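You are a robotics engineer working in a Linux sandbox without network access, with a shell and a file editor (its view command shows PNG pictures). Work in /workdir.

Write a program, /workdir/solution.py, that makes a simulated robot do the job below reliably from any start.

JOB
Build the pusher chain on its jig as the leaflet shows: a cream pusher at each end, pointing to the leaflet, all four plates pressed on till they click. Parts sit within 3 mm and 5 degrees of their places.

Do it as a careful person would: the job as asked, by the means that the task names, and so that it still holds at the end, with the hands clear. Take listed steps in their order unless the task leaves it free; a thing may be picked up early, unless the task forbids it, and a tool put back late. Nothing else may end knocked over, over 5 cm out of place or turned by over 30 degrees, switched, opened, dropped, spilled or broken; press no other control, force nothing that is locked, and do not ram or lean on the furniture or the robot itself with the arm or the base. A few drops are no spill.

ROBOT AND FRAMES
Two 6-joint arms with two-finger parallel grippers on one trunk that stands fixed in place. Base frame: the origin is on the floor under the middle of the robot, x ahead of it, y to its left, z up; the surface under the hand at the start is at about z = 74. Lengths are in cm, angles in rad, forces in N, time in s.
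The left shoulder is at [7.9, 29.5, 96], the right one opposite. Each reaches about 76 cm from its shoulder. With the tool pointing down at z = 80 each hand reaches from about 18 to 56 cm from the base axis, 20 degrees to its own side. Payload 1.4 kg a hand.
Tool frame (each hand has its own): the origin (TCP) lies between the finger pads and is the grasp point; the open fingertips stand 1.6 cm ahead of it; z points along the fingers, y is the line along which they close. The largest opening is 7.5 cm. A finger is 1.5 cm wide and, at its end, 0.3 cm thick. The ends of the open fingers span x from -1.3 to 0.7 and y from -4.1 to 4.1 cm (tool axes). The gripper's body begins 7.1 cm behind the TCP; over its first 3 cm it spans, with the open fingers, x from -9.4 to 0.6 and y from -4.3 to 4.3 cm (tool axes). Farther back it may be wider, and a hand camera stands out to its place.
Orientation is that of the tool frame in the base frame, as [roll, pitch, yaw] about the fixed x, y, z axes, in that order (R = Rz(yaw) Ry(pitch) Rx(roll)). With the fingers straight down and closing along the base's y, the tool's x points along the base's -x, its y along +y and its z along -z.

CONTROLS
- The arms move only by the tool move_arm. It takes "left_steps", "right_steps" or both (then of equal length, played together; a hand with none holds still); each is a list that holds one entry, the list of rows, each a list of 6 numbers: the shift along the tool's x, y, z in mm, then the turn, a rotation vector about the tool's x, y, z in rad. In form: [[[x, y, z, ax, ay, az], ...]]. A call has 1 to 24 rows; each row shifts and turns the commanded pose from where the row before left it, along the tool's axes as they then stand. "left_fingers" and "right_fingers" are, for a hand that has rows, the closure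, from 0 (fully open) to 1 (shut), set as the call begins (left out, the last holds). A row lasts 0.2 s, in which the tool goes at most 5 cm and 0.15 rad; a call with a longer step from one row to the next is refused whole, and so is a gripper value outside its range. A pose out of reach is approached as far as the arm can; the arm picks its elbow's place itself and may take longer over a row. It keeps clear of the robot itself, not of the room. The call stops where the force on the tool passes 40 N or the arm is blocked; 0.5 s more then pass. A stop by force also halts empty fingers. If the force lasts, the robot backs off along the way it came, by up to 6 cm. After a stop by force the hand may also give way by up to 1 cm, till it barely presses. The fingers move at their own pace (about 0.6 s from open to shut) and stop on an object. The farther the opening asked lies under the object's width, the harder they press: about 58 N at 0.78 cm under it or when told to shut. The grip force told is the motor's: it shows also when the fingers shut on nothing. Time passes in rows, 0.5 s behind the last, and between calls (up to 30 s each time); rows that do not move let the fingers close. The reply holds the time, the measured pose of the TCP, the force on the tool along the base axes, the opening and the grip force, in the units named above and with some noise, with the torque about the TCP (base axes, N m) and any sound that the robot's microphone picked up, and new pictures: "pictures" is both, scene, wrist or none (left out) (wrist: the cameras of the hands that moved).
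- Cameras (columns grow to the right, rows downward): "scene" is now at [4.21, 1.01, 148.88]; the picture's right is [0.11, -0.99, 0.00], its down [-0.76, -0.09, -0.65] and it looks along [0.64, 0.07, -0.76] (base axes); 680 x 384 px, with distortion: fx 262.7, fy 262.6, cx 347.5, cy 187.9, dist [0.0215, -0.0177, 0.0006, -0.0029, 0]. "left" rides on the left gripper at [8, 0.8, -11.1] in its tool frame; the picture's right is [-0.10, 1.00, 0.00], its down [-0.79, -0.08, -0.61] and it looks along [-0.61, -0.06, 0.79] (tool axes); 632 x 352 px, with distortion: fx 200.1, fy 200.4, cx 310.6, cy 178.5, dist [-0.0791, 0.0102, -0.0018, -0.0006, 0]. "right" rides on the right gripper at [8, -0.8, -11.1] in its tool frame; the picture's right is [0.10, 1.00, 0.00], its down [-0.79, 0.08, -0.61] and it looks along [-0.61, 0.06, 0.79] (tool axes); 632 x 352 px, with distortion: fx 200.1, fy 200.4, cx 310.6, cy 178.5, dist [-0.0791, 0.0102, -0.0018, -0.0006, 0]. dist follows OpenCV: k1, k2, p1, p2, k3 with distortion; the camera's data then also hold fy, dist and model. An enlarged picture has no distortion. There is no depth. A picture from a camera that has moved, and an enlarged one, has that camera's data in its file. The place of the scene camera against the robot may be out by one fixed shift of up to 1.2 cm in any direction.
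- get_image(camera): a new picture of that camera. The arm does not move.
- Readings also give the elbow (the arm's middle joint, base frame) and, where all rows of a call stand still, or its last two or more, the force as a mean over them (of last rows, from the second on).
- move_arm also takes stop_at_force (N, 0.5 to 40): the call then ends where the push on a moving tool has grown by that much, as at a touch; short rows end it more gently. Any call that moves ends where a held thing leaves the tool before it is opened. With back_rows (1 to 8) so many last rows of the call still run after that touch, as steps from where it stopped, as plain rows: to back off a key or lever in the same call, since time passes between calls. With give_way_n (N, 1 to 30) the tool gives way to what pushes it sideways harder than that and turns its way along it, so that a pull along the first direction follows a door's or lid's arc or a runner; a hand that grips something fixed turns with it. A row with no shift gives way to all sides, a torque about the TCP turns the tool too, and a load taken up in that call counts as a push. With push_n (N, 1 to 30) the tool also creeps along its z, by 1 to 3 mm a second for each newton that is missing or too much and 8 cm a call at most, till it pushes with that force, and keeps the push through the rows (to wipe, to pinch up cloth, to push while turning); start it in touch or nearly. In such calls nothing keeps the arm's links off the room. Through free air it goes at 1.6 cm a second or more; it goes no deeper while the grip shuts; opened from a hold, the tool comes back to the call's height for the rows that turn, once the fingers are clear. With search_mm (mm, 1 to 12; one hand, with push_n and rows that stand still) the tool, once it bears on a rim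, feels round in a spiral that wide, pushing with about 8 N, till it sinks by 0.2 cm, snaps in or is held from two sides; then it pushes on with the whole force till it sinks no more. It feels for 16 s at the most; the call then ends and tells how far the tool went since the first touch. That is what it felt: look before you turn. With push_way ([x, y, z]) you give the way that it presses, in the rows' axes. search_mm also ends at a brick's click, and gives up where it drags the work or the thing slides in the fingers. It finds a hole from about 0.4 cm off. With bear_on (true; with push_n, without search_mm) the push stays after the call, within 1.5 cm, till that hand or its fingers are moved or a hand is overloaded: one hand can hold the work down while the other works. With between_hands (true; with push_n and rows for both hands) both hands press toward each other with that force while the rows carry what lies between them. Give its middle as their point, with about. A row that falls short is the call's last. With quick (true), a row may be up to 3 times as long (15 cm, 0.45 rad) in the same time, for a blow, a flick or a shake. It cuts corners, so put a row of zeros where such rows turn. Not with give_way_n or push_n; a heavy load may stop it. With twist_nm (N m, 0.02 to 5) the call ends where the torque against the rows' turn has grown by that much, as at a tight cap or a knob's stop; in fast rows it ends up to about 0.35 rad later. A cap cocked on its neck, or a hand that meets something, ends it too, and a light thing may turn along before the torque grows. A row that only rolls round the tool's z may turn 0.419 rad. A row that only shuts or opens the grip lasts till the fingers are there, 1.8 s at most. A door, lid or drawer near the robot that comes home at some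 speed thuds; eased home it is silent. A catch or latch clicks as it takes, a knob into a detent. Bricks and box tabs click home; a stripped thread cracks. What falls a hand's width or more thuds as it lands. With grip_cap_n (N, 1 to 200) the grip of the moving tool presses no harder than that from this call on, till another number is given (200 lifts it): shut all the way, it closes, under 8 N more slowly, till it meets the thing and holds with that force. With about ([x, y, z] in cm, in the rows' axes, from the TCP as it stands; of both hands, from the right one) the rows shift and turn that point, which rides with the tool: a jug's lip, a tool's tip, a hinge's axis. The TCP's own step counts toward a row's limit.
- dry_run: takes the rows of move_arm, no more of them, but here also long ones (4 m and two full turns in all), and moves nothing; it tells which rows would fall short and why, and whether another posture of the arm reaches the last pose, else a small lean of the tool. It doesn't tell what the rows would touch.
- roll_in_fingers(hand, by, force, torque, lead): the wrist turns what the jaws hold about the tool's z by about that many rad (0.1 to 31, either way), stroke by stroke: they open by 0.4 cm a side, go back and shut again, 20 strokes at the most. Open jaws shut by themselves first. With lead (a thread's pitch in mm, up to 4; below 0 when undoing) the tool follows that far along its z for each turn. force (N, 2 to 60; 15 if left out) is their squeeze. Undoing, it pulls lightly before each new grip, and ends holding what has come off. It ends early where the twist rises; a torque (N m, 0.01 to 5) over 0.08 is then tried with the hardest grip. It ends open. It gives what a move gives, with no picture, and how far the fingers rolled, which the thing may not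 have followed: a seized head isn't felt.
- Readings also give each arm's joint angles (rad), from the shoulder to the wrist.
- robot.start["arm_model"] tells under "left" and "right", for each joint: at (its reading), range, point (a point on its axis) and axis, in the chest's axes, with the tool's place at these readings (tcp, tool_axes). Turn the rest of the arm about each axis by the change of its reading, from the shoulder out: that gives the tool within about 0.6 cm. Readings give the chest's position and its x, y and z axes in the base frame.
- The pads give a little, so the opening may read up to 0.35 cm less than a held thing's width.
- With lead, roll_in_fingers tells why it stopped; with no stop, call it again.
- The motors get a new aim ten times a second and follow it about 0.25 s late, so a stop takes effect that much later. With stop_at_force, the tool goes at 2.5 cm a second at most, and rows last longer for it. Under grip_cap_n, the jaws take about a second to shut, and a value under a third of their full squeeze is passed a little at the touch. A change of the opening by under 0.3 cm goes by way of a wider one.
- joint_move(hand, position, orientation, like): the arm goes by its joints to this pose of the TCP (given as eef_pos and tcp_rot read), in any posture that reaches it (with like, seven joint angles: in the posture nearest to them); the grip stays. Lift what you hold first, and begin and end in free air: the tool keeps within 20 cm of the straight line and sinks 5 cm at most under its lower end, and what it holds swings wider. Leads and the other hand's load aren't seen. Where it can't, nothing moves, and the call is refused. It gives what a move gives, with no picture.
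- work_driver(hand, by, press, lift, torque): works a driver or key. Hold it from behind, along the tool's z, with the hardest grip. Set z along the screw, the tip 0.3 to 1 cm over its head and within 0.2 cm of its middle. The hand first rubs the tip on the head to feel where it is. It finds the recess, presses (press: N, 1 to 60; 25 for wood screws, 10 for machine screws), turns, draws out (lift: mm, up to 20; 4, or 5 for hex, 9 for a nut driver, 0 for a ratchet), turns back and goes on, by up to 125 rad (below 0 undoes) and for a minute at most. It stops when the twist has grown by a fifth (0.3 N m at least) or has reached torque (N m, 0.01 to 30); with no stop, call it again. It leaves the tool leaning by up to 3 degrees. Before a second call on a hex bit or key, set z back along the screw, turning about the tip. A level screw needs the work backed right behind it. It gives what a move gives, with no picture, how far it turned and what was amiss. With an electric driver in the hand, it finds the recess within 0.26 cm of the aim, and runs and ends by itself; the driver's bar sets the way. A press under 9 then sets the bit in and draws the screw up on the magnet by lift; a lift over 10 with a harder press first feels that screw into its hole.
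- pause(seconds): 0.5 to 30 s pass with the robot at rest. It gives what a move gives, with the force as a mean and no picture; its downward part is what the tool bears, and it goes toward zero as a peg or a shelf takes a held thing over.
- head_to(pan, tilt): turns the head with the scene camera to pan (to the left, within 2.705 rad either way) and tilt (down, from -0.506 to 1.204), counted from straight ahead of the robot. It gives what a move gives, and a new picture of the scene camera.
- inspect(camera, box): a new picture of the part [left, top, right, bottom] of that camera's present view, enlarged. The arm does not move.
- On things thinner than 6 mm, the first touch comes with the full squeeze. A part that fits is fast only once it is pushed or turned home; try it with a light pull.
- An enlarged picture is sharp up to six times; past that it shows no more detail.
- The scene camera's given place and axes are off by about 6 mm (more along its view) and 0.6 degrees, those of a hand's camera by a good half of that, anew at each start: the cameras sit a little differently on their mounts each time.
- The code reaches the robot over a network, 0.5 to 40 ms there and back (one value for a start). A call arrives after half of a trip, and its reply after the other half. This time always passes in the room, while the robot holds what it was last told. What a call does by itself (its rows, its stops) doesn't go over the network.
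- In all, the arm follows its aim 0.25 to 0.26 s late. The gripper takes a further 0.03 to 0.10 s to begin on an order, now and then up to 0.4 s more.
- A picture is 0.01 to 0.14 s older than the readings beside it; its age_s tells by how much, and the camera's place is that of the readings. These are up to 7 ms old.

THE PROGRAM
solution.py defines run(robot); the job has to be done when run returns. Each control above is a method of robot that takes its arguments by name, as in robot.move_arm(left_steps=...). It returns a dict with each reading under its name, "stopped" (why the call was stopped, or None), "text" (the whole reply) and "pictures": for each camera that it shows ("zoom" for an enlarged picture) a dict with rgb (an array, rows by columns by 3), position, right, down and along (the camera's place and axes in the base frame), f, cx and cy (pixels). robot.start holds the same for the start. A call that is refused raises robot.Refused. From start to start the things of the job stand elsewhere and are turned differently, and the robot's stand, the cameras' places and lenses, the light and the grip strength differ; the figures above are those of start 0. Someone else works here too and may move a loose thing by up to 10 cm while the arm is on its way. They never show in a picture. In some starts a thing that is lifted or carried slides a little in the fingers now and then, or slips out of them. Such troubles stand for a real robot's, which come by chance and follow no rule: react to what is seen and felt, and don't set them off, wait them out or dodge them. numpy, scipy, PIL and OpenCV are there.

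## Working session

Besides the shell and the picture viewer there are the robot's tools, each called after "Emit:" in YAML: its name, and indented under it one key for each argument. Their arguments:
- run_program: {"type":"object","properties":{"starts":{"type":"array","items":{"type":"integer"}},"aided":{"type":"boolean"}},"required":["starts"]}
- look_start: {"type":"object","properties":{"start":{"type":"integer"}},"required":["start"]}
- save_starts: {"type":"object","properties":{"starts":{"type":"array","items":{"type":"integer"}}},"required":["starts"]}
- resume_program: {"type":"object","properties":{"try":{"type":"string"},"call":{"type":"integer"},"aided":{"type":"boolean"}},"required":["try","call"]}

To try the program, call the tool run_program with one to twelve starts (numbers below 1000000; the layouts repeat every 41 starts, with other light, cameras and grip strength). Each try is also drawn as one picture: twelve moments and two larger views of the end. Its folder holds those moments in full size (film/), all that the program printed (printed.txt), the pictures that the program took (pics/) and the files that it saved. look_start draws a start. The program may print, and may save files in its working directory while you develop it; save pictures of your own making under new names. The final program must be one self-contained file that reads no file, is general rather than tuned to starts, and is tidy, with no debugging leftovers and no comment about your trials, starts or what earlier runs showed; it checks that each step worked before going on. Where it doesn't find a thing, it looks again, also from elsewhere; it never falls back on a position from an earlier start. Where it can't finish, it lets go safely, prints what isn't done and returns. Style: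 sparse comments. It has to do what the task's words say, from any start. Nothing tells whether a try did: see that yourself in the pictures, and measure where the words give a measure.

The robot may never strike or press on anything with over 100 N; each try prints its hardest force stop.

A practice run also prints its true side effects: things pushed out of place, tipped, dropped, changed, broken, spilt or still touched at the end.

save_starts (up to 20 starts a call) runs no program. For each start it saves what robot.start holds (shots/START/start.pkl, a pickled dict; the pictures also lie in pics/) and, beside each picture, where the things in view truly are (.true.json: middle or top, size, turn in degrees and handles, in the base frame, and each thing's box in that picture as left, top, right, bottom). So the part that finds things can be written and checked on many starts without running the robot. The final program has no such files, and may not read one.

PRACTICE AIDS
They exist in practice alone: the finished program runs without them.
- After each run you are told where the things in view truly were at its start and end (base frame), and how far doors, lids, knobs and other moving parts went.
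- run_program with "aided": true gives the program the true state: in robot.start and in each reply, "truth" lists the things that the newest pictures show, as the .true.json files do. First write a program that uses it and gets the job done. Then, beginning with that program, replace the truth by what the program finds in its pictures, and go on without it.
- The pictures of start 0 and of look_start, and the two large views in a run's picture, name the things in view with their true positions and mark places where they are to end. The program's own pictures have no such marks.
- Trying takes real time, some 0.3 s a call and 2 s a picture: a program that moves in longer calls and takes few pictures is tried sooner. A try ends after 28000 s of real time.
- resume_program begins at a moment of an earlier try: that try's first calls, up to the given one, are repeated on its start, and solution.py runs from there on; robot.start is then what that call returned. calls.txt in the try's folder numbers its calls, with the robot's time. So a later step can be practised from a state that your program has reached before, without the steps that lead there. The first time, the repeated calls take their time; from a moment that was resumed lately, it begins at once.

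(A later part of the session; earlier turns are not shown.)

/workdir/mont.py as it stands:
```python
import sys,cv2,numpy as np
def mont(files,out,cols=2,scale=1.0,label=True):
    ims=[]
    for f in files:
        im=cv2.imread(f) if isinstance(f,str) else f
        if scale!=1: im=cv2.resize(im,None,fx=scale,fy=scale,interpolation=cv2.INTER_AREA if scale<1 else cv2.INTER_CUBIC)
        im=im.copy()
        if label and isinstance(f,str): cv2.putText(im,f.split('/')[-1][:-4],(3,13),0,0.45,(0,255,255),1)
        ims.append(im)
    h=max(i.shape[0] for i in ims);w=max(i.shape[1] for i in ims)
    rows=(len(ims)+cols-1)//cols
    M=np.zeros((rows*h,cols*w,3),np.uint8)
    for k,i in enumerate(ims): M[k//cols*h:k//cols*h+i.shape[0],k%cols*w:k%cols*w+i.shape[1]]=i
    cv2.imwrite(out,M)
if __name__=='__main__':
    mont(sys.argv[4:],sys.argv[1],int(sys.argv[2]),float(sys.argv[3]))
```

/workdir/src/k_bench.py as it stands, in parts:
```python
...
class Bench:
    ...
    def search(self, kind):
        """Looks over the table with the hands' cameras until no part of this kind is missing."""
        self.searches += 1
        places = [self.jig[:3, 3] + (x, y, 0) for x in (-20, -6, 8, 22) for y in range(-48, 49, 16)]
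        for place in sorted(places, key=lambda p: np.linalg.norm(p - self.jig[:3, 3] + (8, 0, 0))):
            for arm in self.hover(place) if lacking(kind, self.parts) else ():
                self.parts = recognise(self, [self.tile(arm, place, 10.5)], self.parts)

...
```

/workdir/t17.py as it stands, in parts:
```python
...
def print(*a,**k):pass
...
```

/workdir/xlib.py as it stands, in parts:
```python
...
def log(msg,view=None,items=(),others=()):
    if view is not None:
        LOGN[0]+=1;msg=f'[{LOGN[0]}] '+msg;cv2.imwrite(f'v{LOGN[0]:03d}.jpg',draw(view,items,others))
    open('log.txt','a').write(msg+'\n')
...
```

```bash
cd /workdir; for s in 30 27 71 68 62 64 4 6 7 0 3 5; do echo "--- $s"; grep -E 'DROP|Setback|NOT SEAT|STOP|CRASH|Not done|AGAIN|chain is built|blocked' runs/023_start$s/log.txt | cut -c1-130 | uniq -c | head -16; done
```

```text
--- 30
      1 The chain is built, and all four plates have clicked.
--- 27
      1 Setback: the fingers have missed the plain plate
      1 The chain is built, and all four plates have clicked.
--- 71
      1 STOP stopped in row 4 (right hand): the force on the tool passed its limit at 43 N (the readings are from after the stop); the com
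      1 Setback: the right arm fell short: stopped in row 4 (right hand): the force on the tool passed its limit at 43 N (the readings are
      1 blocked [0.02 0.7  3.08]
      1 Setback: the fingers do not get round the plain plate
      1 The chain is built, and all four plates have clicked.
--- 68
      1 blocked [ 0.29 -0.86  3.07]
      1 Setback: the fingers do not get round the plain plate
      1 blocked [0.59 0.01 3.  ]
      1 Setback: the fingers do not get round the plain plate
      4 Setback: no plain plate is to be found within reach
      1 Setback: one plain plate is not where it was seen
      1 Setback: no plain plate is to be found within reach
      2 Setback: one plain plate is not where it was seen
     13 Setback: no plain plate is to be found within reach
      1 Not done: plain plate 1, pusher plate 1, pusher plate 2
--- 62
      1 The chain is built, and all four plates have clicked.
--- 64
      1 The chain is built, and all four plates have clicked.
--- 4
      1 DROP 1 pin link lay_rack at [ 40.52 -10.84  79.13]
      1 Setback: the held thing left the tool
      1 Setback: no pin link is to be found within reach
      1 DROP 2 pin link lay_jig at [ 51.34 -18.73  81.42]
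      1 Setback: the held thing left the tool
      1 DROP 3 inner link lay_rack at [ 37.38 -11.19  79.91]
      1 Setback: the held thing left the tool
      1 The chain is built, and all four plates have clicked.
--- 6
      1 DROP 1 pin link lay_jig at [54.44  7.16 78.2 ]
      1 Setback: the held thing left the tool
      1 DROP 2 pin link lay_jig at [59.04  2.34 80.72]
      1 Setback: the held thing left the tool
      1 DROP 3 inner link lay_jig at [59.15 -1.13 81.11]
      1 Setback: the held thing left the tool
      1 The chain is built, and all four plates have clicked.
--- 7
      1 Setback: one plain plate is not where it was seen
      1 DROP 1 pin link lay_jig at [45.04  0.33 79.82]
      1 Setback: the held thing left the tool
      1 STOP stopped in row 1 (left hand): the force on the tool passed its limit at 40 N (the readings are from after the stop); the comm
      1 NOT SEATED
      1 Setback: the left arm fell short: stopped in row 1 (left hand): the force on the tool passed its limit at 40 N (the readings are f
      1    AGAIN examine
      1 NOT SEATED
      1 Setback: the pin link is not where it was let go
      1 DROP 2 inner link lay_jig at [43.56  0.28 80.93]
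      1 Setback: the held thing left the tool
      1 DROP 3 inner link lay_table at [ 24.47 -35.19  78.02]
      1 Setback: the held thing left the tool
      1 The chain is built, and all four plates have clicked.
--- 0
      1 STOP stopped in row 1 (left hand): the held thing left the tool; the commanded pose is now the measured one [-0.11  0.33  2.46 -0.
      1 Setback: the left arm fell short: stopped in row 1 (left hand): the held thing left the tool; the commanded pose is now the measur
      1 DROP 2 pin link lay_jig at [55.44  1.82 80.6 ]
      1 Setback: the held thing left the tool
      1 Setback: one pin link is not where it was seen
      1 Setback: the fingers have missed the pin link
     19 Setback: no pin link is to be found within reach
      1 Not done: pin link 4, inner link 1, inner link 2, inner link 3, inner link 4, plain plate 1, plain plate 2, pusher plate 1, pusher
--- 3
      1 STOP stopped in row 2 (left hand): the held thing left the tool; the commanded pose is now the measured one [0.64 0.9  1.36 0.61 2
      1 Setback: the left arm fell short: stopped in row 2 (left hand): the held thing left the tool; the commanded pose is now the measur
      1    AGAIN check
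      1 Setback: the pin link is no longer between the fingers
      1 DROP 1 inner link lay_jig at [52.54  6.68 79.91]
      1 Setback: the held thing left the tool
      1 STOP stopped in row 22 (right hand): the held thing left the tool; the commanded pose is now the measured one [0.36 0.99 1.09 1.13
      1 NOT SEATED
      1 Setback: the right arm fell short: stopped in row 22 (right hand): the held thing left the tool; the commanded pose is now the mea
      1 DROP 2 inner link lay_rack at [ 38.43 -11.6   80.53]
      1 Setback: the held thing left the tool
      1 STOP stopped in row 1 (left hand): the held thing left the tool; the commanded pose is now the measured one [0.33 1.   1.01 1.11 1
      1 NOT SEATED
      1 Setback: the left arm fell short: stopped in row 1 (left hand): the held thing left the tool; the commanded pose is now the measur
     17 Setback: no inner link is to be found within reach
      1 Not done: inner link 1, inner link 2, plain plate 1, plain plate 2, pusher plate 1, pusher plate 2
--- 5
      1 DROP 1 pin link lay_rack at [35.2  -3.68 79.46]
      1 Setback: the held thing left the tool
      1 DROP 2 inner link lay_rack at [27.89 -8.67 79.68]
      1 Setback: the held thing left the tool
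      1 Setback: the left arm cannot reach that
      1 DROP 3 inner link lay_jig at [43.44 -0.6  81.55]
      1 Setback: the held thing left the tool
      2 Setback: the left arm cannot reach that
      1 Setback: one inner link is not where it was seen
     16 Setback: no inner link is to be found within reach
      1 Not done: inner link 2, plain plate 1, plain plate 2, pusher plate 1, pusher plate 2
```

```bash
cd /workdir; n=$(grep -n -m1 blocked runs/023_start68/log.txt | cut -d: -f1); sed -n "$((n-22)),$((n+125))p" runs/023_start68/log.txt | grep -v '^$' | cut -c1-175
```

```text
[91] jig 0.61 n 292 d [-0.11  0.87  0.75  0.21 -0.02 -0.03]
   servo 1 [ 0.51  0.38  0.56 -0.13 -0.32  0.25]
[92] in hand 0.94 share 0.65 gap 1.64 d [ 0.01 -0.01 -0.08 -0.1   0.19 -0.05]
[93] jig 0.63 n 278 d [-0.04 -0.4  -0.49  0.02  0.11  0.08]
   servo 0 [ 0.77 -1.24 -0.81 -0.1  -0.06  0.16]
   trim 2 [-0.14  0.18  0.12]
  over: at [0.19 0.14 4.81] rot [ 0.19 -0.38 -0.12] F [ 2.   1.4 -0.1] gap 1.64
press [90.  0.]
   servo 0 [ 1.33  0.87 -0.94  0.02  0.13 -0.3 ]
[94] jig 0.50 n 463 d [ 0.8  -0.56  0.24  0.05  0.18 -0.01]
[95] examine 0.92 [-0.03 -0.31  1.79] rot [ 0.74  0.33 -0.29]
   servo 1 [ 0.1   0.41  0.9   0.11 -0.07 -0.08]
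   HEARD snap
   force 4 off [-0.85  2.18 -1.49] F [-2.03 -0.49  5.65] clicks 1
   force 8 off [-0.64  2.03 -2.25] F [0.79 1.1  9.92] clicks 1
[96] locate plain plate [0.99 0.45] ends 0.96 face 1.00 share 1.00 tilt 0.4 z 73.92 d [-0.85  1.9  -1.54  2.82 -0.13  0.93]
== plain plate [35.89 10.59] right w5.4/5.4 pitch 37 to [41.45 15.44 74.  ] cost 7.9
   servo 3 [ 0.52  1.36  1.62  0.14 -0.21  0.07]
   servo 0 [ 0.08  0.11 -2.94 -0.17  0.13  0.05]
[97] locate plain plate [0.97] ends 0.92 face 1.00 share 1.00 tilt 0.4 z 74.06 d [ 1.27 -2.75  1.44 -0.67 -0.08 -0.07]
   servo 1 [ 0.79 -0.15 -0.24 -0.06  0.16 -0.01]
   servo 4 [-0.29  0.86 -3.07  0.72  0.79  0.16]
blocked [ 0.29 -0.86  3.07]
Setback: the fingers do not get round the plain plate
   pusher plate [0.95 0.92] next 0.48
   plain plate [0.75 0.89] next 0.57
  part pusher plate [ 45.02 -26.23  73.98] tilt 0 score 0.95
  part pusher plate [ 21.6  -12.06  74.38] tilt 12 score 0.92
  part plain plate [35.98 10.41 74.08] tilt 2 score 0.89
[98] locate plain plate [0.98 0.44] ends 0.92 face 1.00 share 1.00 tilt 0.5 z 74.08 d [ 0.66 -1.35  0.03  1.57 -0.2   0.55]
== plain plate [36.04 10.27] right w5.4/5.4 pitch 45 to [34.11 14.2  74.  ] cost 10.6
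   servo 2 [-0.03  0.82  0.87  0.23 -0.12  0.06]
   servo 1 [-0.4   0.9  -0.2   0.08 -0.23  0.2 ]
[99] locate plain plate [0.91] ends 0.86 face 1.00 share 1.00 tilt 0.5 z 74.01 d [ 0.02 -0.03 -0.67  0.03 -0.01  0.06]
   servo 3 [-0.17  0.14  0.88 -0.07 -0.16  0.19]
   servo 4 [-0.59 -0.01 -3.    0.77  0.59  0.14]
blocked [0.59 0.01 3.  ]
Setback: the fingers do not get round the plain plate
   pusher plate [0.95 0.91] next 0.49
   plain plate [0.75 0.81] next 0.59
  part pusher plate [ 45.02 -26.23  73.99] tilt 0 score 0.95
  part pusher plate [ 21.6  -12.06  74.35] tilt 11 score 0.91
  part plain plate [36.17 10.43 74.01] tilt 1 score 0.81
[100] locate plain plate [0.99 0.77] ends 0.99 face 1.00 share 1.00 tilt 0.3 z 74.15 d [-0.71 -0.03  1.34  0.93  0.4   0.52]
Setback: no plain plate is to be found within reach
   pusher plate [0.95 0.91] next 0.52
   plain plate [0.75 0.73] next 0.58
  part pusher plate [ 45.02 -26.23  73.99] tilt 0 score 0.95
  part pusher plate [ 21.6  -12.06  74.35] tilt 11 score 0.91
  part plain plate [36.13 10.39 74.04] tilt 1 score 0.73
[101] locate plain plate [0.99 0.78] ends 0.99 face 1.00 share 1.00 tilt 0.6 z 74.13 d [-0.46  0.63  0.93  0.59 -0.9   0.03]
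Setback: no plain plate is to be found within reach
   pusher plate [0.95 0.91] next 0.46
   plain plate [0.75 0.65] next 0.56
  part pusher plate [ 45.02 -26.23  73.98] tilt 0 score 0.95
  part pusher plate [ 21.6  -12.06  74.35] tilt 11 score 0.91
  part plain plate [36.1  10.41 74.07] tilt 1 score 0.65
[102] locate plain plate [0.99 0.77] ends 0.99 face 1.00 share 1.00 tilt 0.5 z 74.10 d [-0.15  0.22  0.35  1.03 -0.14  0.31]
Setback: no plain plate is to be found within reach
   pusher plate [0.95 0.92] next 0.47
   plain plate [0.75 0.59] next 0.58
  part pusher plate [ 45.02 -26.23  73.98] tilt 0 score 0.95
  part pusher plate [ 21.6  -12.06  74.38] tilt 12 score 0.92
  part plain plate [36.11 10.38 74.02] tilt 1 score 0.59
[103] locate plain plate [0.99 0.8 ] ends 0.99 face 1.00 share 1.00 tilt 0.5 z 74.09 d [ 0.04  0.89  0.68  0.38 -0.84 -0.02]
Setback: no plain plate is to be found within reach
   pusher plate [0.95 0.91] next 0.52
   plain plate [0.75 0.61] next 0.56
  part pusher plate [ 45.02 -26.23  73.98] tilt 0 score 0.95
  part pusher plate [ 21.6  -12.06  74.35] tilt 11 score 0.91
  part plain plate [40.65  8.26 78.04] tilt 38 score 0.61
[104] locate plain plate [0.17 0.36] ends 0.17 face 0.65 share 0.97 tilt 9.6 z 77.41 d [  7.28  -9.54  -6.28  -0.67 -41.89 165.15]
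[105] locate plain plate [0.16 0.32] ends 0.18 face 0.72 share 1.00 tilt 5.2 z 77.66 d [  6.79  -8.19  -3.78   2.76 -47.66 163.02]
Setback: one plain plate is not where it was seen
   pusher plate [0.95 0.91] next 0.46
   plain plate [0.75] next 0.57
  part pusher plate [ 45.02 -26.23  73.98] tilt 0 score 0.95
  part pusher plate [ 21.6  -12.06  74.35] tilt 11 score 0.91
   plain plate [0.75] next 0.58
   plain plate [0.75] next 0
   plain plate [0.75] next 0.36
   plain plate [0.75] next 0
   plain plate [0.75] next 0.52
   plain plate [0.75] next 0.28
   plain plate [0.75] next 0
   plain plate [0.75] next 0
   plain plate [0.75] next 0.43
   plain plate [0.75] next 0
   plain plate [0.75] next 0
   plain plate [0.75] next 0
   plain plate [0.75] next 0
   plain plate [0.75] next 0
   plain plate [0.75] next 0.44
   plain plate [0.75] next 0
   plain plate [0.75] next 0
   plain plate [0.75] next 0
   plain plate [0.75] next 0
   plain plate [0.75] next 0
   plain plate [0.75] next 0.25
   plain plate [0.75] next 0
   plain plate [0.75] next 0
   plain plate [0.75] next 0
   plain plate [0.75] next 0
   plain plate [0.75] next 0
Setback: no plain plate is to be found within reach
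   pusher plate [0.95 0.92] next 0.46
   plain plate [0.75 0.59] next 0.57
  part pusher plate [ 45.02 -26.23  73.98] tilt 0 score 0.95
  part pusher plate [ 21.6  -12.06  74.38] tilt 12 score 0.92
  part plain plate [40.9   7.96 78.98] tilt 39 score 0.59
[106] locate plain plate [0.14 0.31 0.32] ends 0.19 face 0.65 share 1.00 tilt 8.2 z 77.57 d [  5.98  -8.21 -14.18  18.01 -46.36 168.02]
[107] locate plain plate [0.12 0.3  0.36] ends 0.17 face 0.62 share 1.00 tilt 5.9 z 77.52 d [  5.92  -6.43 -14.62  13.58 -49.23 168.78]
Setback: one plain plate is not where it was seen
   pusher plate [0.95 0.91] next 0.49
```

```bash
cd /workdir; python mont.py /tmp/m.png 3 0.8 runs/023_start68/v0{96,97,98,99}.jpg runs/023_start68/v10{0,1}.jpg; grep -E '^==|missed|shut gap' runs/023_start27/log.txt | tail -14 | cut -c1-170; echo; grep -E '^==' runs/023_start68/log.txt | cut -c1-170; ls runs/023_start68/ runs/023_start68/film | head -30 | tr '\n' ' '
```

```text
shut gap 1.63 for 1.8 touches True miss [-0.93  0.19  0.19  0.09 -0.13  0.47] F [-2.76 -1.09  9.34]
== plain plate [36.01 10.47] right w5.4/5.4 pitch 45 to [35.04 12.49 74.  ] cost 7.7
shut gap 4.14 for 5.4 touches False miss [ 0.08  4.98  0.4   0.69  0.04 -0.16] F [-2.2  -2.34  4.13]
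Setback: the fingers have missed the plain plate
== plain plate [36.07  9.56] right w5.4/5.4 pitch 15 to -3.6 cost 4.8
shut gap 5.09 for 5.4 touches True miss [ 0.19 -0.08  1.65  0.02 -0.05  0.01] F [-2.22 -1.88  9.67]
== pusher plate [ 41.71 -27.79] right w1.2/1.2 pitch 1 to [ 42.   -25.78  74.  ] cost 1.6
shut gap 1.1 for 1.2 touches False miss [-0.25  0.21  0.13 -0.05 -0.18  0.16] F [0.9  0.11 1.38]
== pusher plate [ 42.19 -25.8 ] right w1.2/1.2 pitch 1 to 10.8 cost 0.0
shut gap 1.1 for 1.2 touches False miss [-0.64  0.25  0.94 -0.06  0.35  0.03] F [-1.22 -0.13  0.86]
== pusher plate [ 21.5  -12.01] right w1.2/1.2 pitch 13 to [26.56 16.99 74.  ] cost 2.3
shut gap 1.1 for 1.2 touches False miss [ 0.05  0.38  0.49 -0.08  0.33  0.  ] F [ 0.56 -0.28 -0.2 ]
== pusher plate [26.55 17.18] left w1.2/1.2 pitch 0 to -10.8 cost 0.1
shut gap 1.1 for 1.2 touches False miss [-1.04  0.55 -0.4   0.13 -0.04  0.38] F [0.52 0.28 0.54]

== pusher plate [42.25 -8.21] right w1.2/1.2 pitch 0 to [ 44.56 -26.25  74.  ] cost 1.7
== plain plate [ 42.11 -21.81] right w1.8/1.8 pitch 14 to [ 30.45 -16.15  74.56] cost 2.1
== pin link [24.2  16.68] left w4.38/4.38 pitch 0 to -10.8 cost 0.0
== pin link [46.49 17.23] left w4.38/4.38 pitch 8 to -3.6 cost 0.1
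== pin link [38.03 26.61] left w4.38/4.38 pitch 15 to 3.6 cost 0.8
== pin link [38.59 33.35] left w4.38/4.38 pitch 0 to [29.46  5.03 74.56] cost 1.6
== pin link [29.63  4.95] right w4.38/4.38 pitch 0 to 10.8 cost 0.0
== inner link [ 39.87 -38.  ] right w1.8/1.8 pitch 0 to 0.0 cost 0.0
== inner link [ 32.54 -29.39] right w1.8/1.8 pitch 1 to 7.2 cost 0.0
== inner link [ 35.91 -49.84] right w1.8/1.8 pitch 1 to 14.4 cost 0.0
== inner link [ 56.25 -42.78] right w1.8/1.8 pitch 15 to -7.200000000000001 cost 0.9
== plain plate [ 30.62 -16.16] right w1.8/1.8 pitch 0 to 3.6 cost 0.0
== plain plate [35.89 10.59] right w5.4/5.4 pitch 37 to [41.45 15.44 74.  ] cost 7.9
== plain plate [36.04 10.27] right w5.4/5.4 pitch 45 to [34.11 14.2  74.  ] cost 10.6
runs/023_start68/: calls.txt film film.png log.txt pics printed.txt solution.py v001.jpg v002.jpg v003.jpg v004.jpg v005.jpg v006.jpg v007.jpg v008.jpg v009.jpg v010.jpg v011.jpg v012.jpg v013.jpg v014.jpg v015.jpg v016.jpg v017.jpg v018.jpg v019.jpg v020.jpg v021.jpg v022.jpg 
```

View /tmp/m.png

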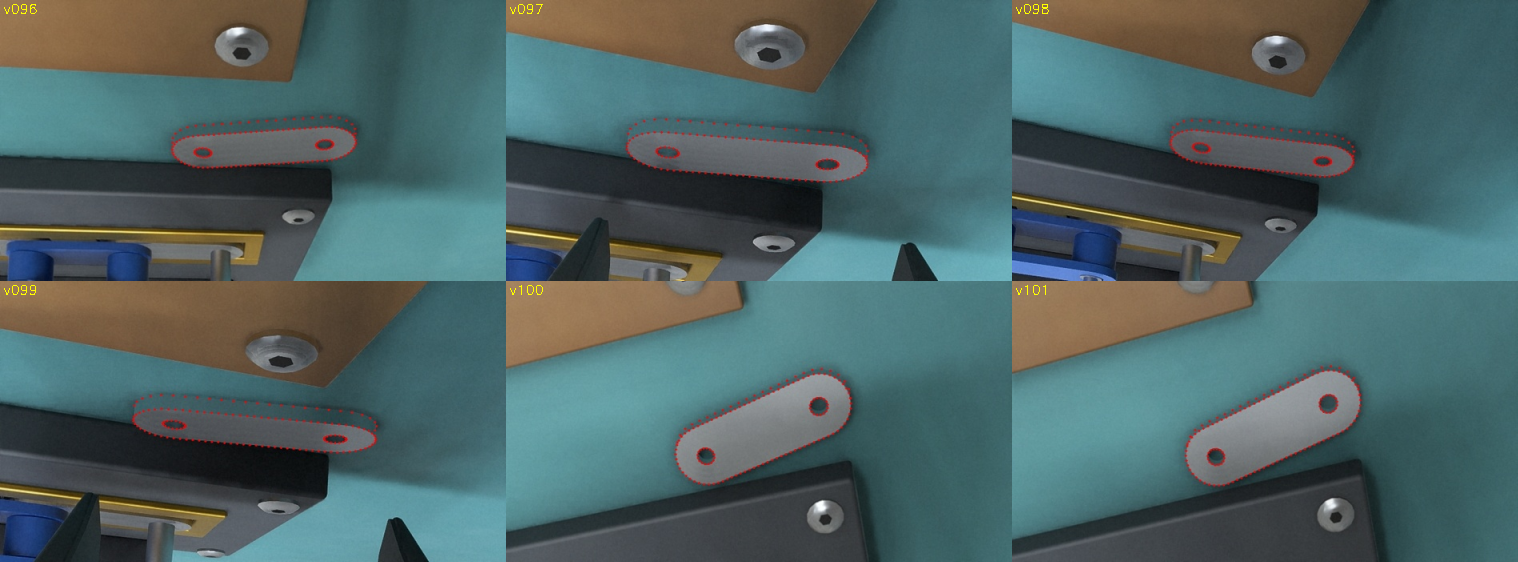

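```bash
cd /workdir; cat > /tmp/st.py <<'E'
import glob,re,numpy as np
rows=[]
for f in sorted(glob.glob('/workdir/runs/01[89]_start*/log.txt')+glob.glob('/workdir/runs/02[123]_start*/log.txt')):
    L=open(f).read().splitlines()
    for i,l in enumerate(L):
        m=re.match(r'== plain plate \[(.*?)\] (\w+) w([\d.]+)/([\d.]+) pitch (\d+).*cost ([\d.]+)',l)
        if not m:continue
        seg=[]
        for k in L[i+1:i+40]:
            if k.startswith('=='):break
            seg.append(k)
        t='\n'.join(seg)
        s=re.search(r'shut gap ([\d.]+) for [\d.]+ touches (\w+) miss \[(.*?)\]',t);b=re.search(r'blocked \[(.*?)\]',t);h=re.search(r'in hand ([\d.]+).*? d \[(.*?)\]',t)
        tilt=re.findall(r'tilt ([\d.]+) z',t)
        if not(s or b):continue
        z=float((s.group(3) if s else b.group(1)).split()[2])
        sb=re.search(r'Setback: (.*)',t)
        rows.append((f.split('/')[3],m.group(3),int(m.group(5)),float(m.group(6)),float(tilt[0]) if tilt else -1,z,s.group(1) if s else 'BLK',h.group(2).split()[2] if h else '',('DROP' if 'DROP' in t else sb.group(1)[:45]) if sb else ''))
flat=[r for r in rows if r[4]<5]
print(len(rows),len(flat),np.percentile([r[5] for r in flat],[5,25,50,75,90,95]))
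for r in rows:
    if r[5]>2.2 or (r[8] and r[8]!='DROP') or r[3]>5:print(*r)
E
python /tmp/st.py
```

```text
192 132 [-0.0545  0.5075  0.945   1.5825  2.328   3.0315]
018_start1 1.8 22 1.8 0.3 0.67 1.63 0.43 the plain plate has not clicked
018_start11 1.8 20 5.2 20.5 -0.61 1.65 -0.9 
018_start11 5.4 30 7.0 30.4 0.09 5.1 1.28 
018_start11 5.4 30 4.1 0.2 2.33 5.1 1.7 
018_start13 1.8 20 7.4 19.0 0.98 1.63 1.09 
018_start13 5.4 38 5.3 0.3 1.85 5.09 0.58 
018_start47 5.4 38 5.6 13.9 0.43 5.11 1.18 
018_start54 1.8 19 7.4 18.0 0.16 1.62 0.84 
018_start54 5.4 38 5.6 0.2 0.25 5.08 0.51 
018_start6 1.8 22 1.3 1.0 0.96 BLK  the fingers do not get round the plain plate
018_start6 1.8 23 1.2 1.0 6.51 BLK  the fingers do not get round the plain plate
018_start6 1.8 23 3.1 1.0 6.19 BLK  the fingers do not get round the plain plate
018_start6 1.8 23 4.3 1.3 5.44 0.0  the plain plate is not rightly between the fi
018_start6 1.8 0 9.2 0.9 1.06 1.63 1.03 
018_start6 1.8 31 7.2 2.1 1.75 1.63 3.27 
019_start22 1.8 25 3.9 3.1 3.44 BLK  the fingers do not get round the plain plate
019_start27 1.8 7 2.1 6.9 0.38 1.63 -0.27 the right arm fell short: stopped in row 8 (r
019_start27 5.4 45 8.6 0.2 3.27 BLK  the fingers do not get round the plain plate
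019_start27 5.4 45 13.7 0.5 2.93 0.0  the plain plate is not rightly between the fi
019_start27 5.4 23 9.5 0.1 1.33 5.09 2.01 
019_start30 1.8 1 0.3 0.6 0.91 1.64 1.08 the right arm fell short: out of reach
019_start47 1.8 22 1.3 0.9 0.95 1.63 2.08 one plain plate is not where it was seen
019_start47 5.4 39 7.4 13.8 -5.24 0.33  the plain plate is not rightly between the fi
019_start47 1.8 8 8.5 0.2 1.07 1.63 0.83 
019_start47 1.8 31 7.2 2.0 1.93 1.63 2.33 
021_start0 5.4 22 5.1 0.2 0.27 5.09 0.79 
021_start10 5.4 42 3.7 51.1 3.2 BLK  the fingers do not get round the plain plate
021_start10 1.8 45 3.7 40.9 2.45 1.89 -4.85 the plain plate does not sit in the fingers a
021_start10 1.8 23 5.6 1.8 -0.75 1.65 -0.81 the plain plate has not clicked
021_start15 1.8 42 8.7 30.2 4.93 0.61  the fingers have missed the plain plate
021_start15 1.8 20 1.7 15.7 -0.37 1.66 0.32 the hand's camera does not make out the jig
021_start15 1.8 1 1.8 6.6 1.98 1.66 0.69 the hand's camera does not make out the jig
021_start15 1.8 9 3.0 6.5 3.17 1.63 3.4 DROP
021_start16 1.8 19 4.3 39.0 -2.68 BLK  the fingers do not get round the plain plate
021_start16 1.8 23 5.8 39.0 0.28 1.64 -0.62 
021_start2 1.8 24 2.4 2.2 2.68 1.62 2.1 
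021_start5 1.8 1 0.2 0.5 2.31 1.63 2. 
022_start1 1.8 8 0.1 0.6 2.44 1.63 2.26 
022_start10 1.8 8 0.8 0.9 2.22 1.65 2.13 DROP
022_start2 1.8 23 1.1 1.2 2.94 1.65 2.31 
023_start27 5.4 45 7.7 0.5 0.4 4.14  the fingers have missed the plain plate
023_start3 1.8 15 2.1 0.1 -1.07 1.61 -0.02 the left arm fell short: stopped in row 2 (le
023_start6 5.4 40 6.0 14.1 0.87 5.08 1.98 
023_start64 1.8 8 1.0 0.4 2.52 1.62 2.18 
023_start68 5.4 37 7.9 0.4 3.07 BLK  the fingers do not get round the plain plate
023_start68 5.4 45 10.6 0.5 3.0 BLK  the fingers do not get round the plain plate
023_start71 5.4 16 4.9 0.5 1.51 5.08 2.52 the right arm fell short: stopped in row 4 (r
023_start71 5.4 20 6.6 0.1 3.08 BLK  the fingers do not get round the plain plate
023_start71 5.4 15 6.0 0.4 1.43 5.1 1.19 
```

```bash
cd /workdir; for s in 0 3; do echo "--- $s"; grep -E -B9 'STOP|no longer' runs/023_start$s/log.txt | grep -v servo | cut -c1-165; done; echo; grep -E -B12 -A3 'STOP' runs/023_start71/log.txt | cut -c1-165
```

```text
--- 0
  part plain plate [31.82  7.07 74.32] tilt 17 score 0.89
[1] locate pin link [0.83] ends 0.73 face 1.00 share 1.00 tilt 0.5 z 73.97 d [ 0.23  0.96 -0.27  0.75 -0.61 -0.37]
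[2] locate pin link [0.85] ends 0.79 face 1.00 share 1.00 tilt 0.5 z 74.04 d [ 0.21 -0.13  0.64 -0.03 -0.06  0.05]
shut gap 4.23 for 4.38 touches False miss [-0.97 -0.25  0.32 -0.11  0.13  0.12] F [-0.94 -1.14  1.06]
[3] in hand 0.86 share 0.78 gap 4.23 d [-0.66 -0.07  0.7   0.01 -0.1   0.1 ]
STOP stopped in row 1 (left hand): the held thing left the tool; the commanded pose is now the measured one [-0.11  0.33  2.46 -0.13  0.89 -0.83] []
--- 3
[5] locate pin link [0.81] ends 0.70 face 1.00 share 1.00 tilt 0.1 z 73.92 d [-0.24  0.7  -0.9   0.09 -0.11 -0.28]
[6] locate pin link [0.81] ends 0.75 face 1.00 share 1.00 tilt 0.1 z 73.92 d [-0.43 -0.22  0.03  0.01  0.05  0.01]
shut gap 4.23 for 4.38 touches False miss [-0.84 -1.1  -0.32 -0.06  0.05 -0.22] F [-0.48 -0.41  2.02]
[7] in hand 0.84 share 0.82 gap 4.23 d [-0.91 -0.13 -0.71  1.04  0.   -1.41]
STOP stopped in row 2 (left hand): the held thing left the tool; the commanded pose is now the measured one [0.64 0.9  1.36 0.61 2.33 1.13] []
--
[8] locate pin link [0.64] ends 0.59 face 1.00 share 1.00 tilt 112.5 z 76.52 d [ 0.45  2.33  1.47  0.   -0.65  0.33]
== pin link [51.13  8.82] left w5.4/5.4 pitch 47 to [55.27 23.65 74.74] cost 2.1
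[9] locate pin link [0.61] ends 0.58 face 1.00 share 1.00 tilt 112.4 z 76.54 d [ 0.08  0.51  0.12 -0.07  0.08  0.03]
shut gap 5.18 for 5.4 touches False miss [-0.64 -0.14 -0.37  0.01 -0.18 -0.12] F [-1.04  1.02  0.8 ]
   AGAIN check
Setback: the pin link is no longer between the fingers
--
[69] locate inner link [0.9] ends 0.88 face 1.00 share 1.00 tilt 0.8 z 73.94 d [-1.48 -0.5  -1.59  1.31  1.17 -0.13]
== inner link [ 42.93 -19.47] right w1.8/1.8 pitch 7 to 7.2 cost 0.5
[70] locate inner link [0.83] ends 0.86 face 0.55 share 1.00 tilt 0.5 z 74.01 d [-0.22 -0.03  0.72 -0.59  0.32  0.02]
shut gap 1.68 for 1.8 touches False miss [-0.43 -0.99 -0.3   0.05  0.   -0.  ] F [-0.1  -0.22 -0.23]
[71] in hand 0.65 share 0.74 gap 1.68 d [-0.66  0.03 -0.55 -0.36  0.18 -0.07]
STOP stopped in row 22 (right hand): the held thing left the tool; the commanded pose is now the measured one [0.36 0.99 1.09 1.13 1.54 0.95] []
--
[89] locate inner link [0.85] ends 0.83 face 0.75 share 0.92 tilt 0.8 z 73.85 d [-0.    1.48 -1.46 -0.84 -0.08  0.37]
== inner link [30.63  4.79] left w1.8/1.8 pitch 7 to -7.200000000000001 cost 0.2
[90] locate inner link [0.72] ends 0.80 face 0.43 share 1.00 tilt 0.5 z 73.90 d [ 0.08  0.1   0.41  0.39 -0.17 -0.  ]
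shut gap 1.68 for 1.8 touches False miss [-1.63  1.54 -1.6   0.12  0.01  0.16] F [ 1.75 -2.11 -0.08]
[91] in hand 0.61 share 0.66 gap 1.68 d [-0.53 -0.23 -1.15  0.05  0.14  0.2 ]
STOP stopped in row 1 (left hand): the held thing left the tool; the commanded pose is now the measured one [0.33 1.   1.01 1.11 1.48 1.89] []

[91] locate plain plate [0.95] ends 0.93 face 1.00 share 1.00 tilt 6.5 z 73.88 d [-0.89 -0.62 -2.15  0.02 -3.16  0.15]
== plain plate [ 22.6  -16.72] right w5.4/5.4 pitch 16 to [ 33.59 -19.33  74.  ] cost 4.9
   servo 2 [ 0.1  -0.72  0.95  0.07  0.    0.01]
   servo 2 [-0.15  0.11  0.17  0.22 -0.03  0.07]
[92] locate plain plate [0.99] ends 0.98 face 1.00 share 1.00 tilt 0.5 z 73.88 d [-0.69 -0.37  0.05 -0.24  5.98 -0.05]
   servo 3 [ 0.29  0.5  -0.05  0.15  0.27  0.07]
   servo 4 [ 0.47 -0.29 -3.17 -0.52 -0.51  0.29]
shut gap 5.08 for 5.4 touches True miss [ 0.36  3.84  1.51  1.43  0.25 -0.68] F [ 2.22 -1.57 13.78]
[93] in hand 0.97 share 0.89 gap 5.08 d [ 0.23  0.02  2.52 -0.33 -6.07 -0.56]
   servo 0 [-0.98 -0.63  1.55 -0.16 -0.29  0.51]
[94] in hand 0.95 share 0.89 gap 5.08 d [ 0.11  0.01  0.21 -0.03 -0.83 -0.07]
   servo 6 [ 0.17  0.53 -1.38  0.3  -0.01 -0.08]
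STOP stopped in row 4 (right hand): the force on the tool passed its limit at 43 N (the readings are from after the stop); the commanded pose is now the measured one
Setback: the right arm fell short: stopped in row 4 (right hand): the force on the tool passed its limit at 43 N (the readings are from after the stop); the commande
   servo 0 [-0.27  0.14  0.58 -0.39 -0.33 -0.29]
   pusher plate [0.9  0.89] next 0.47
```

```bash
cd /workdir; grep -c 'held thing left the tool; the' runs/0{16,17,18,19,21,22,23}_start*/log.txt | grep -v ':0' | tr '\n' ' '; echo; grep -H 'STOP.*force' runs/0{18,19,21,22,23}_start*/log.txt | cut -c1-90; grep -n -i -B3 -A2 'force' runs/023_start71/calls.txt | cut -c1-260 | head -30; head -3 runs/023_start71/calls.txt | cut -c1-200
```

```text
runs/016_start9/log.txt:1 runs/018_start52/log.txt:2 runs/019_start27/log.txt:2 runs/023_start0/log.txt:2 runs/023_start3/log.txt:6 
runs/018_start47/log.txt:STOP stopped in row 21 (left hand): the force on the tool passed 
runs/022_start16/log.txt:STOP stopped in row 1 (left hand): the force on the tool passed i
runs/023_start7/log.txt:STOP stopped in row 1 (left hand): the force on the tool passed it
runs/023_start71/log.txt:STOP stopped in row 4 (right hand): the force on the tool passed 
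1 1.8 s move_arm
2 3.4 s move_arm
3 8.9 s move_arm
```

```bash
cd /workdir; f=runs/023_start3/log.txt; n=$(grep -n 'DROP 2' $f | cut -d: -f1); sed -n "$n,\$p" $f | grep -vE '^$|servo|trim|pusher|plain|down |^   inner link \[.*next 0$' | cut -c1-200 | head -70
```

```text
DROP 2 inner link lay_rack at [ 38.43 -11.6   80.53]
Setback: the held thing left the tool
   inner link [0.83 0.85 0.9 ] next 0.66
  part inner link [ 45.63 -13.44  74.33] tilt 7 score 0.90
TRUTH [52.5, -12.5, 76.4] tilt 0 yaw 90.0; [36.8, -13.0, 76.3] tilt 89 yaw 92.0; [52.5, -5.4, 76.4] tilt 0 yaw 90.0; [45.3, -13.0, 75.3] tilt 8 yaw 163.0;
[84] after drop
[85] locate inner link [0.91] ends 0.95 face 1.00 share 1.00 tilt 7.7 z 74.42 d [-0.64 -1.86  0.82 -0.31  0.38 -0.11]
== inner link [ 45.57 -13.62] right w1.8/1.8 pitch 8 to [30.63  4.64 74.  ] cost 2.5
[86] locate inner link [0.87] ends 0.95 face 1.00 share 1.00 tilt 8.0 z 74.37 d [-1.    1.01 -0.46 -0.3   0.3   0.24]
shut gap 1.68 for 1.8 touches False miss [-0.69 -0.03 -0.2   0.13 -0.06 -0.07] F [0.85 0.12 0.03]
[87] in hand 0.79 share 0.74 gap 1.68 d [-1.11  0.03 -1.02 -0.31  0.25 -0.04]
[88] in hand 0.73 share 0.73 gap 1.68 d [-0.22  0.02  0.33  0.09 -0.15  0.04]
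[89] locate inner link [0.85] ends 0.83 face 0.75 share 0.92 tilt 0.8 z 73.85 d [-0.    1.48 -1.46 -0.84 -0.08  0.37]
== inner link [30.63  4.79] left w1.8/1.8 pitch 7 to -7.200000000000001 cost 0.2
[90] locate inner link [0.72] ends 0.80 face 0.43 share 1.00 tilt 0.5 z 73.90 d [ 0.08  0.1   0.41  0.39 -0.17 -0.  ]
shut gap 1.68 for 1.8 touches False miss [-1.63  1.54 -1.6   0.12  0.01  0.16] F [ 1.75 -2.11 -0.08]
[91] in hand 0.61 share 0.66 gap 1.68 d [-0.53 -0.23 -1.15  0.05  0.14  0.2 ]
STOP stopped in row 1 (left hand): the held thing left the tool; the commanded pose is now the measured one [0.33 1.   1.01 1.11 1.48 1.89] []
NOT SEATED
Setback: the left arm fell short: stopped in row 1 (left hand): the held thing left the tool; the commanded pose is now the measured one
   inner link [0.83 0.85] next 0.66
TRUTH [52.5, -12.5, 76.4] tilt 0 yaw 90.0; [36.8, -13.0, 76.3] tilt 89 yaw 92.0; [52.5, -5.4, 76.4] tilt 0 yaw 90.0; [44.0, 10.8, 75.9] tilt 25 yaw 68.0;
   inner link [0.83 0.85] next 0.5
   inner link [0.83 0.85] next 0.48
   inner link [0.83 0.85] next 0.56
   inner link [0.83 0.85 0.59] next 0.26
   inner link [0.83 0.85 0.59] next 0.27
Setback: no inner link is to be found within reach
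   inner link [0.83 0.85] next 0.66
TRUTH [52.5, -12.5, 76.4] tilt 0 yaw 90.0; [36.8, -13.0, 76.3] tilt 89 yaw 92.0; [52.5, -5.4, 76.4] tilt 0 yaw 90.0; [44.0, 10.8, 75.9] tilt 25 yaw 68.0;
   inner link [0.83 0.85] next 0.51
   inner link [0.83 0.85] next 0.16
   inner link [0.83 0.85] next 0.22
   inner link [0.83 0.85] next 0.54
   inner link [0.83 0.85 0.41] next 0.25
   inner link [0.83 0.85 0.41] next 0.24
Setback: no inner link is to be found within reach
   inner link [0.83 0.85] next 0.66
TRUTH [52.5, -12.5, 76.4] tilt 0 yaw 90.0; [36.8, -13.0, 76.3] tilt 89 yaw 92.0; [52.5, -5.4, 76.4] tilt 0 yaw 90.0; [44.0, 10.8, 75.9] tilt 25 yaw 68.0;
Setback: no inner link is to be found within reach
   inner link [0.83 0.85] next 0.66
TRUTH [52.5, -12.5, 76.4] tilt 0 yaw 90.0; [36.8, -13.0, 76.3] tilt 89 yaw 92.0; [52.5, -5.4, 76.4] tilt 0 yaw 90.0; [44.0, 10.8, 75.9] tilt 25 yaw 68.0;
Setback: no inner link is to be found within reach
   inner link [0.83 0.85] next 0.67
TRUTH [52.5, -12.5, 76.4] tilt 0 yaw 90.0; [36.8, -13.0, 76.3] tilt 89 yaw 92.0; [52.5, -5.4, 76.4] tilt 0 yaw 90.0; [44.0, 10.8, 75.9] tilt 25 yaw 68.0;
Setback: no inner link is to be found within reach
   inner link [0.83 0.85] next 0.67
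TRUTH [52.5, -12.5, 76.4] tilt 0 yaw 90.0; [36.8, -13.0, 76.3] tilt 89 yaw 92.0; [52.5, -5.4, 76.4] tilt 0 yaw 90.0; [44.0, 10.8, 75.9] tilt 25 yaw 68.0;
Setback: no inner link is to be found within reach
   inner link [0.83 0.85] next 0.67
TRUTH [52.5, -12.5, 76.4] tilt 0 yaw 90.0; [36.8, -13.0, 76.3] tilt 89 yaw 92.0; [52.5, -5.4, 76.4] tilt 0 yaw 90.0; [44.0, 10.8, 75.9] tilt 25 yaw 68.0;
Setback: no inner link is to be found within reach
   inner link [0.83 0.85] next 0.66
TRUTH [52.5, -12.5, 76.4] tilt 0 yaw 90.0; [36.8, -13.0, 76.3] tilt 89 yaw 92.0; [52.5, -5.4, 76.4] tilt 0 yaw 90.0; [44.0, 10.8, 75.9] tilt 25 yaw 68.0;
Setback: no inner link is to be found within reach
   inner link [0.83 0.85] next 0.66
TRUTH [52.5, -12.5, 76.4] tilt 0 yaw 90.0; [36.8, -13.0, 76.3] tilt 89 yaw 92.0; [52.5, -5.4, 76.4] tilt 0 yaw 90.0; [44.0, 10.8, 75.9] tilt 25 yaw 68.0;
Setback: no inner link is to be found within reach
   inner link [0.83 0.85] next 0.66
TRUTH [52.5, -12.5, 76.4] tilt 0 yaw 90.0; [36.8, -13.0, 76.3] tilt 89 yaw 92.0; [52.5, -5.4, 76.4] tilt 0 yaw 90.0; [44.0, 10.8, 75.9] tilt 25 yaw 68.0;
Setback: no inner link is to be found within reach
   inner link [0.83 0.85] next 0.67
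TRUTH [52.5, -12.5, 76.4] tilt 0 yaw 90.0; [36.8, -13.0, 76.3] tilt 89 yaw 92.0; [52.5, -5.4, 76.4] tilt 0 yaw 90.0; [44.0, 10.8, 75.9] tilt 25 yaw 68.0;
Setback: no inner link is to be found within reach
   inner link [0.83 0.85] next 0.67
TRUTH [52.5, -12.5, 76.4] tilt 0 yaw 90.0; [36.8, -13.0, 76.3] tilt 89 yaw 92.0; [52.5, -5.4, 76.4] tilt 0 yaw 90.0; [44.0, 10.8, 75.9] tilt 25 yaw 68.0;
Setback: no inner link is to be found within reach
   inner link [0.83 0.85] next 0.66
TRUTH [52.5, -12.5, 76.4] tilt 0 yaw 90.0; [36.8, -13.0, 76.3] tilt 89 yaw 92.0; [52.5, -5.4, 76.4] tilt 0 yaw 90.0; [44.0, 10.8, 75.9] tilt 25 yaw 68.0;
Setback: no inner link is to be found within reach
```

```bash
cd /workdir; ls runs/023_start3/film | tail -4; ls runs/023_start3/pics | tail -12 | tr '\n' ' '; cat > /tmp/e.py <<'E'
import cv2,glob,numpy as np,sys
ims=[]
for s in (3,0,5):
    fs=sorted(glob.glob(f'/workdir/runs/023_start{s}/pics/*zoom*.png'))[-9:]
    ims.append(np.hstack([cv2.resize(cv2.imread(f),(680,384)) for f in (fs[2],fs[0])]) if s==3 else np.hstack([cv2.resize(cv2.imread(f),(680,384)) for f in (fs[2],fs[3])]))
cv2.imwrite('/tmp/m.png',np.vstack(ims))
E
python /tmp/e.py
```

```text
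08_2180s.png
09_2328s.png
10_2482s.png
11_2575s.png
972_zoom.json 972_zoom.png 977_zoom.json 977_zoom.png 982_zoom.json 982_zoom.png 988_zoom.json 988_zoom.png 993_zoom.json 993_zoom.png 997_zoom.json 997_zoom.png 
```

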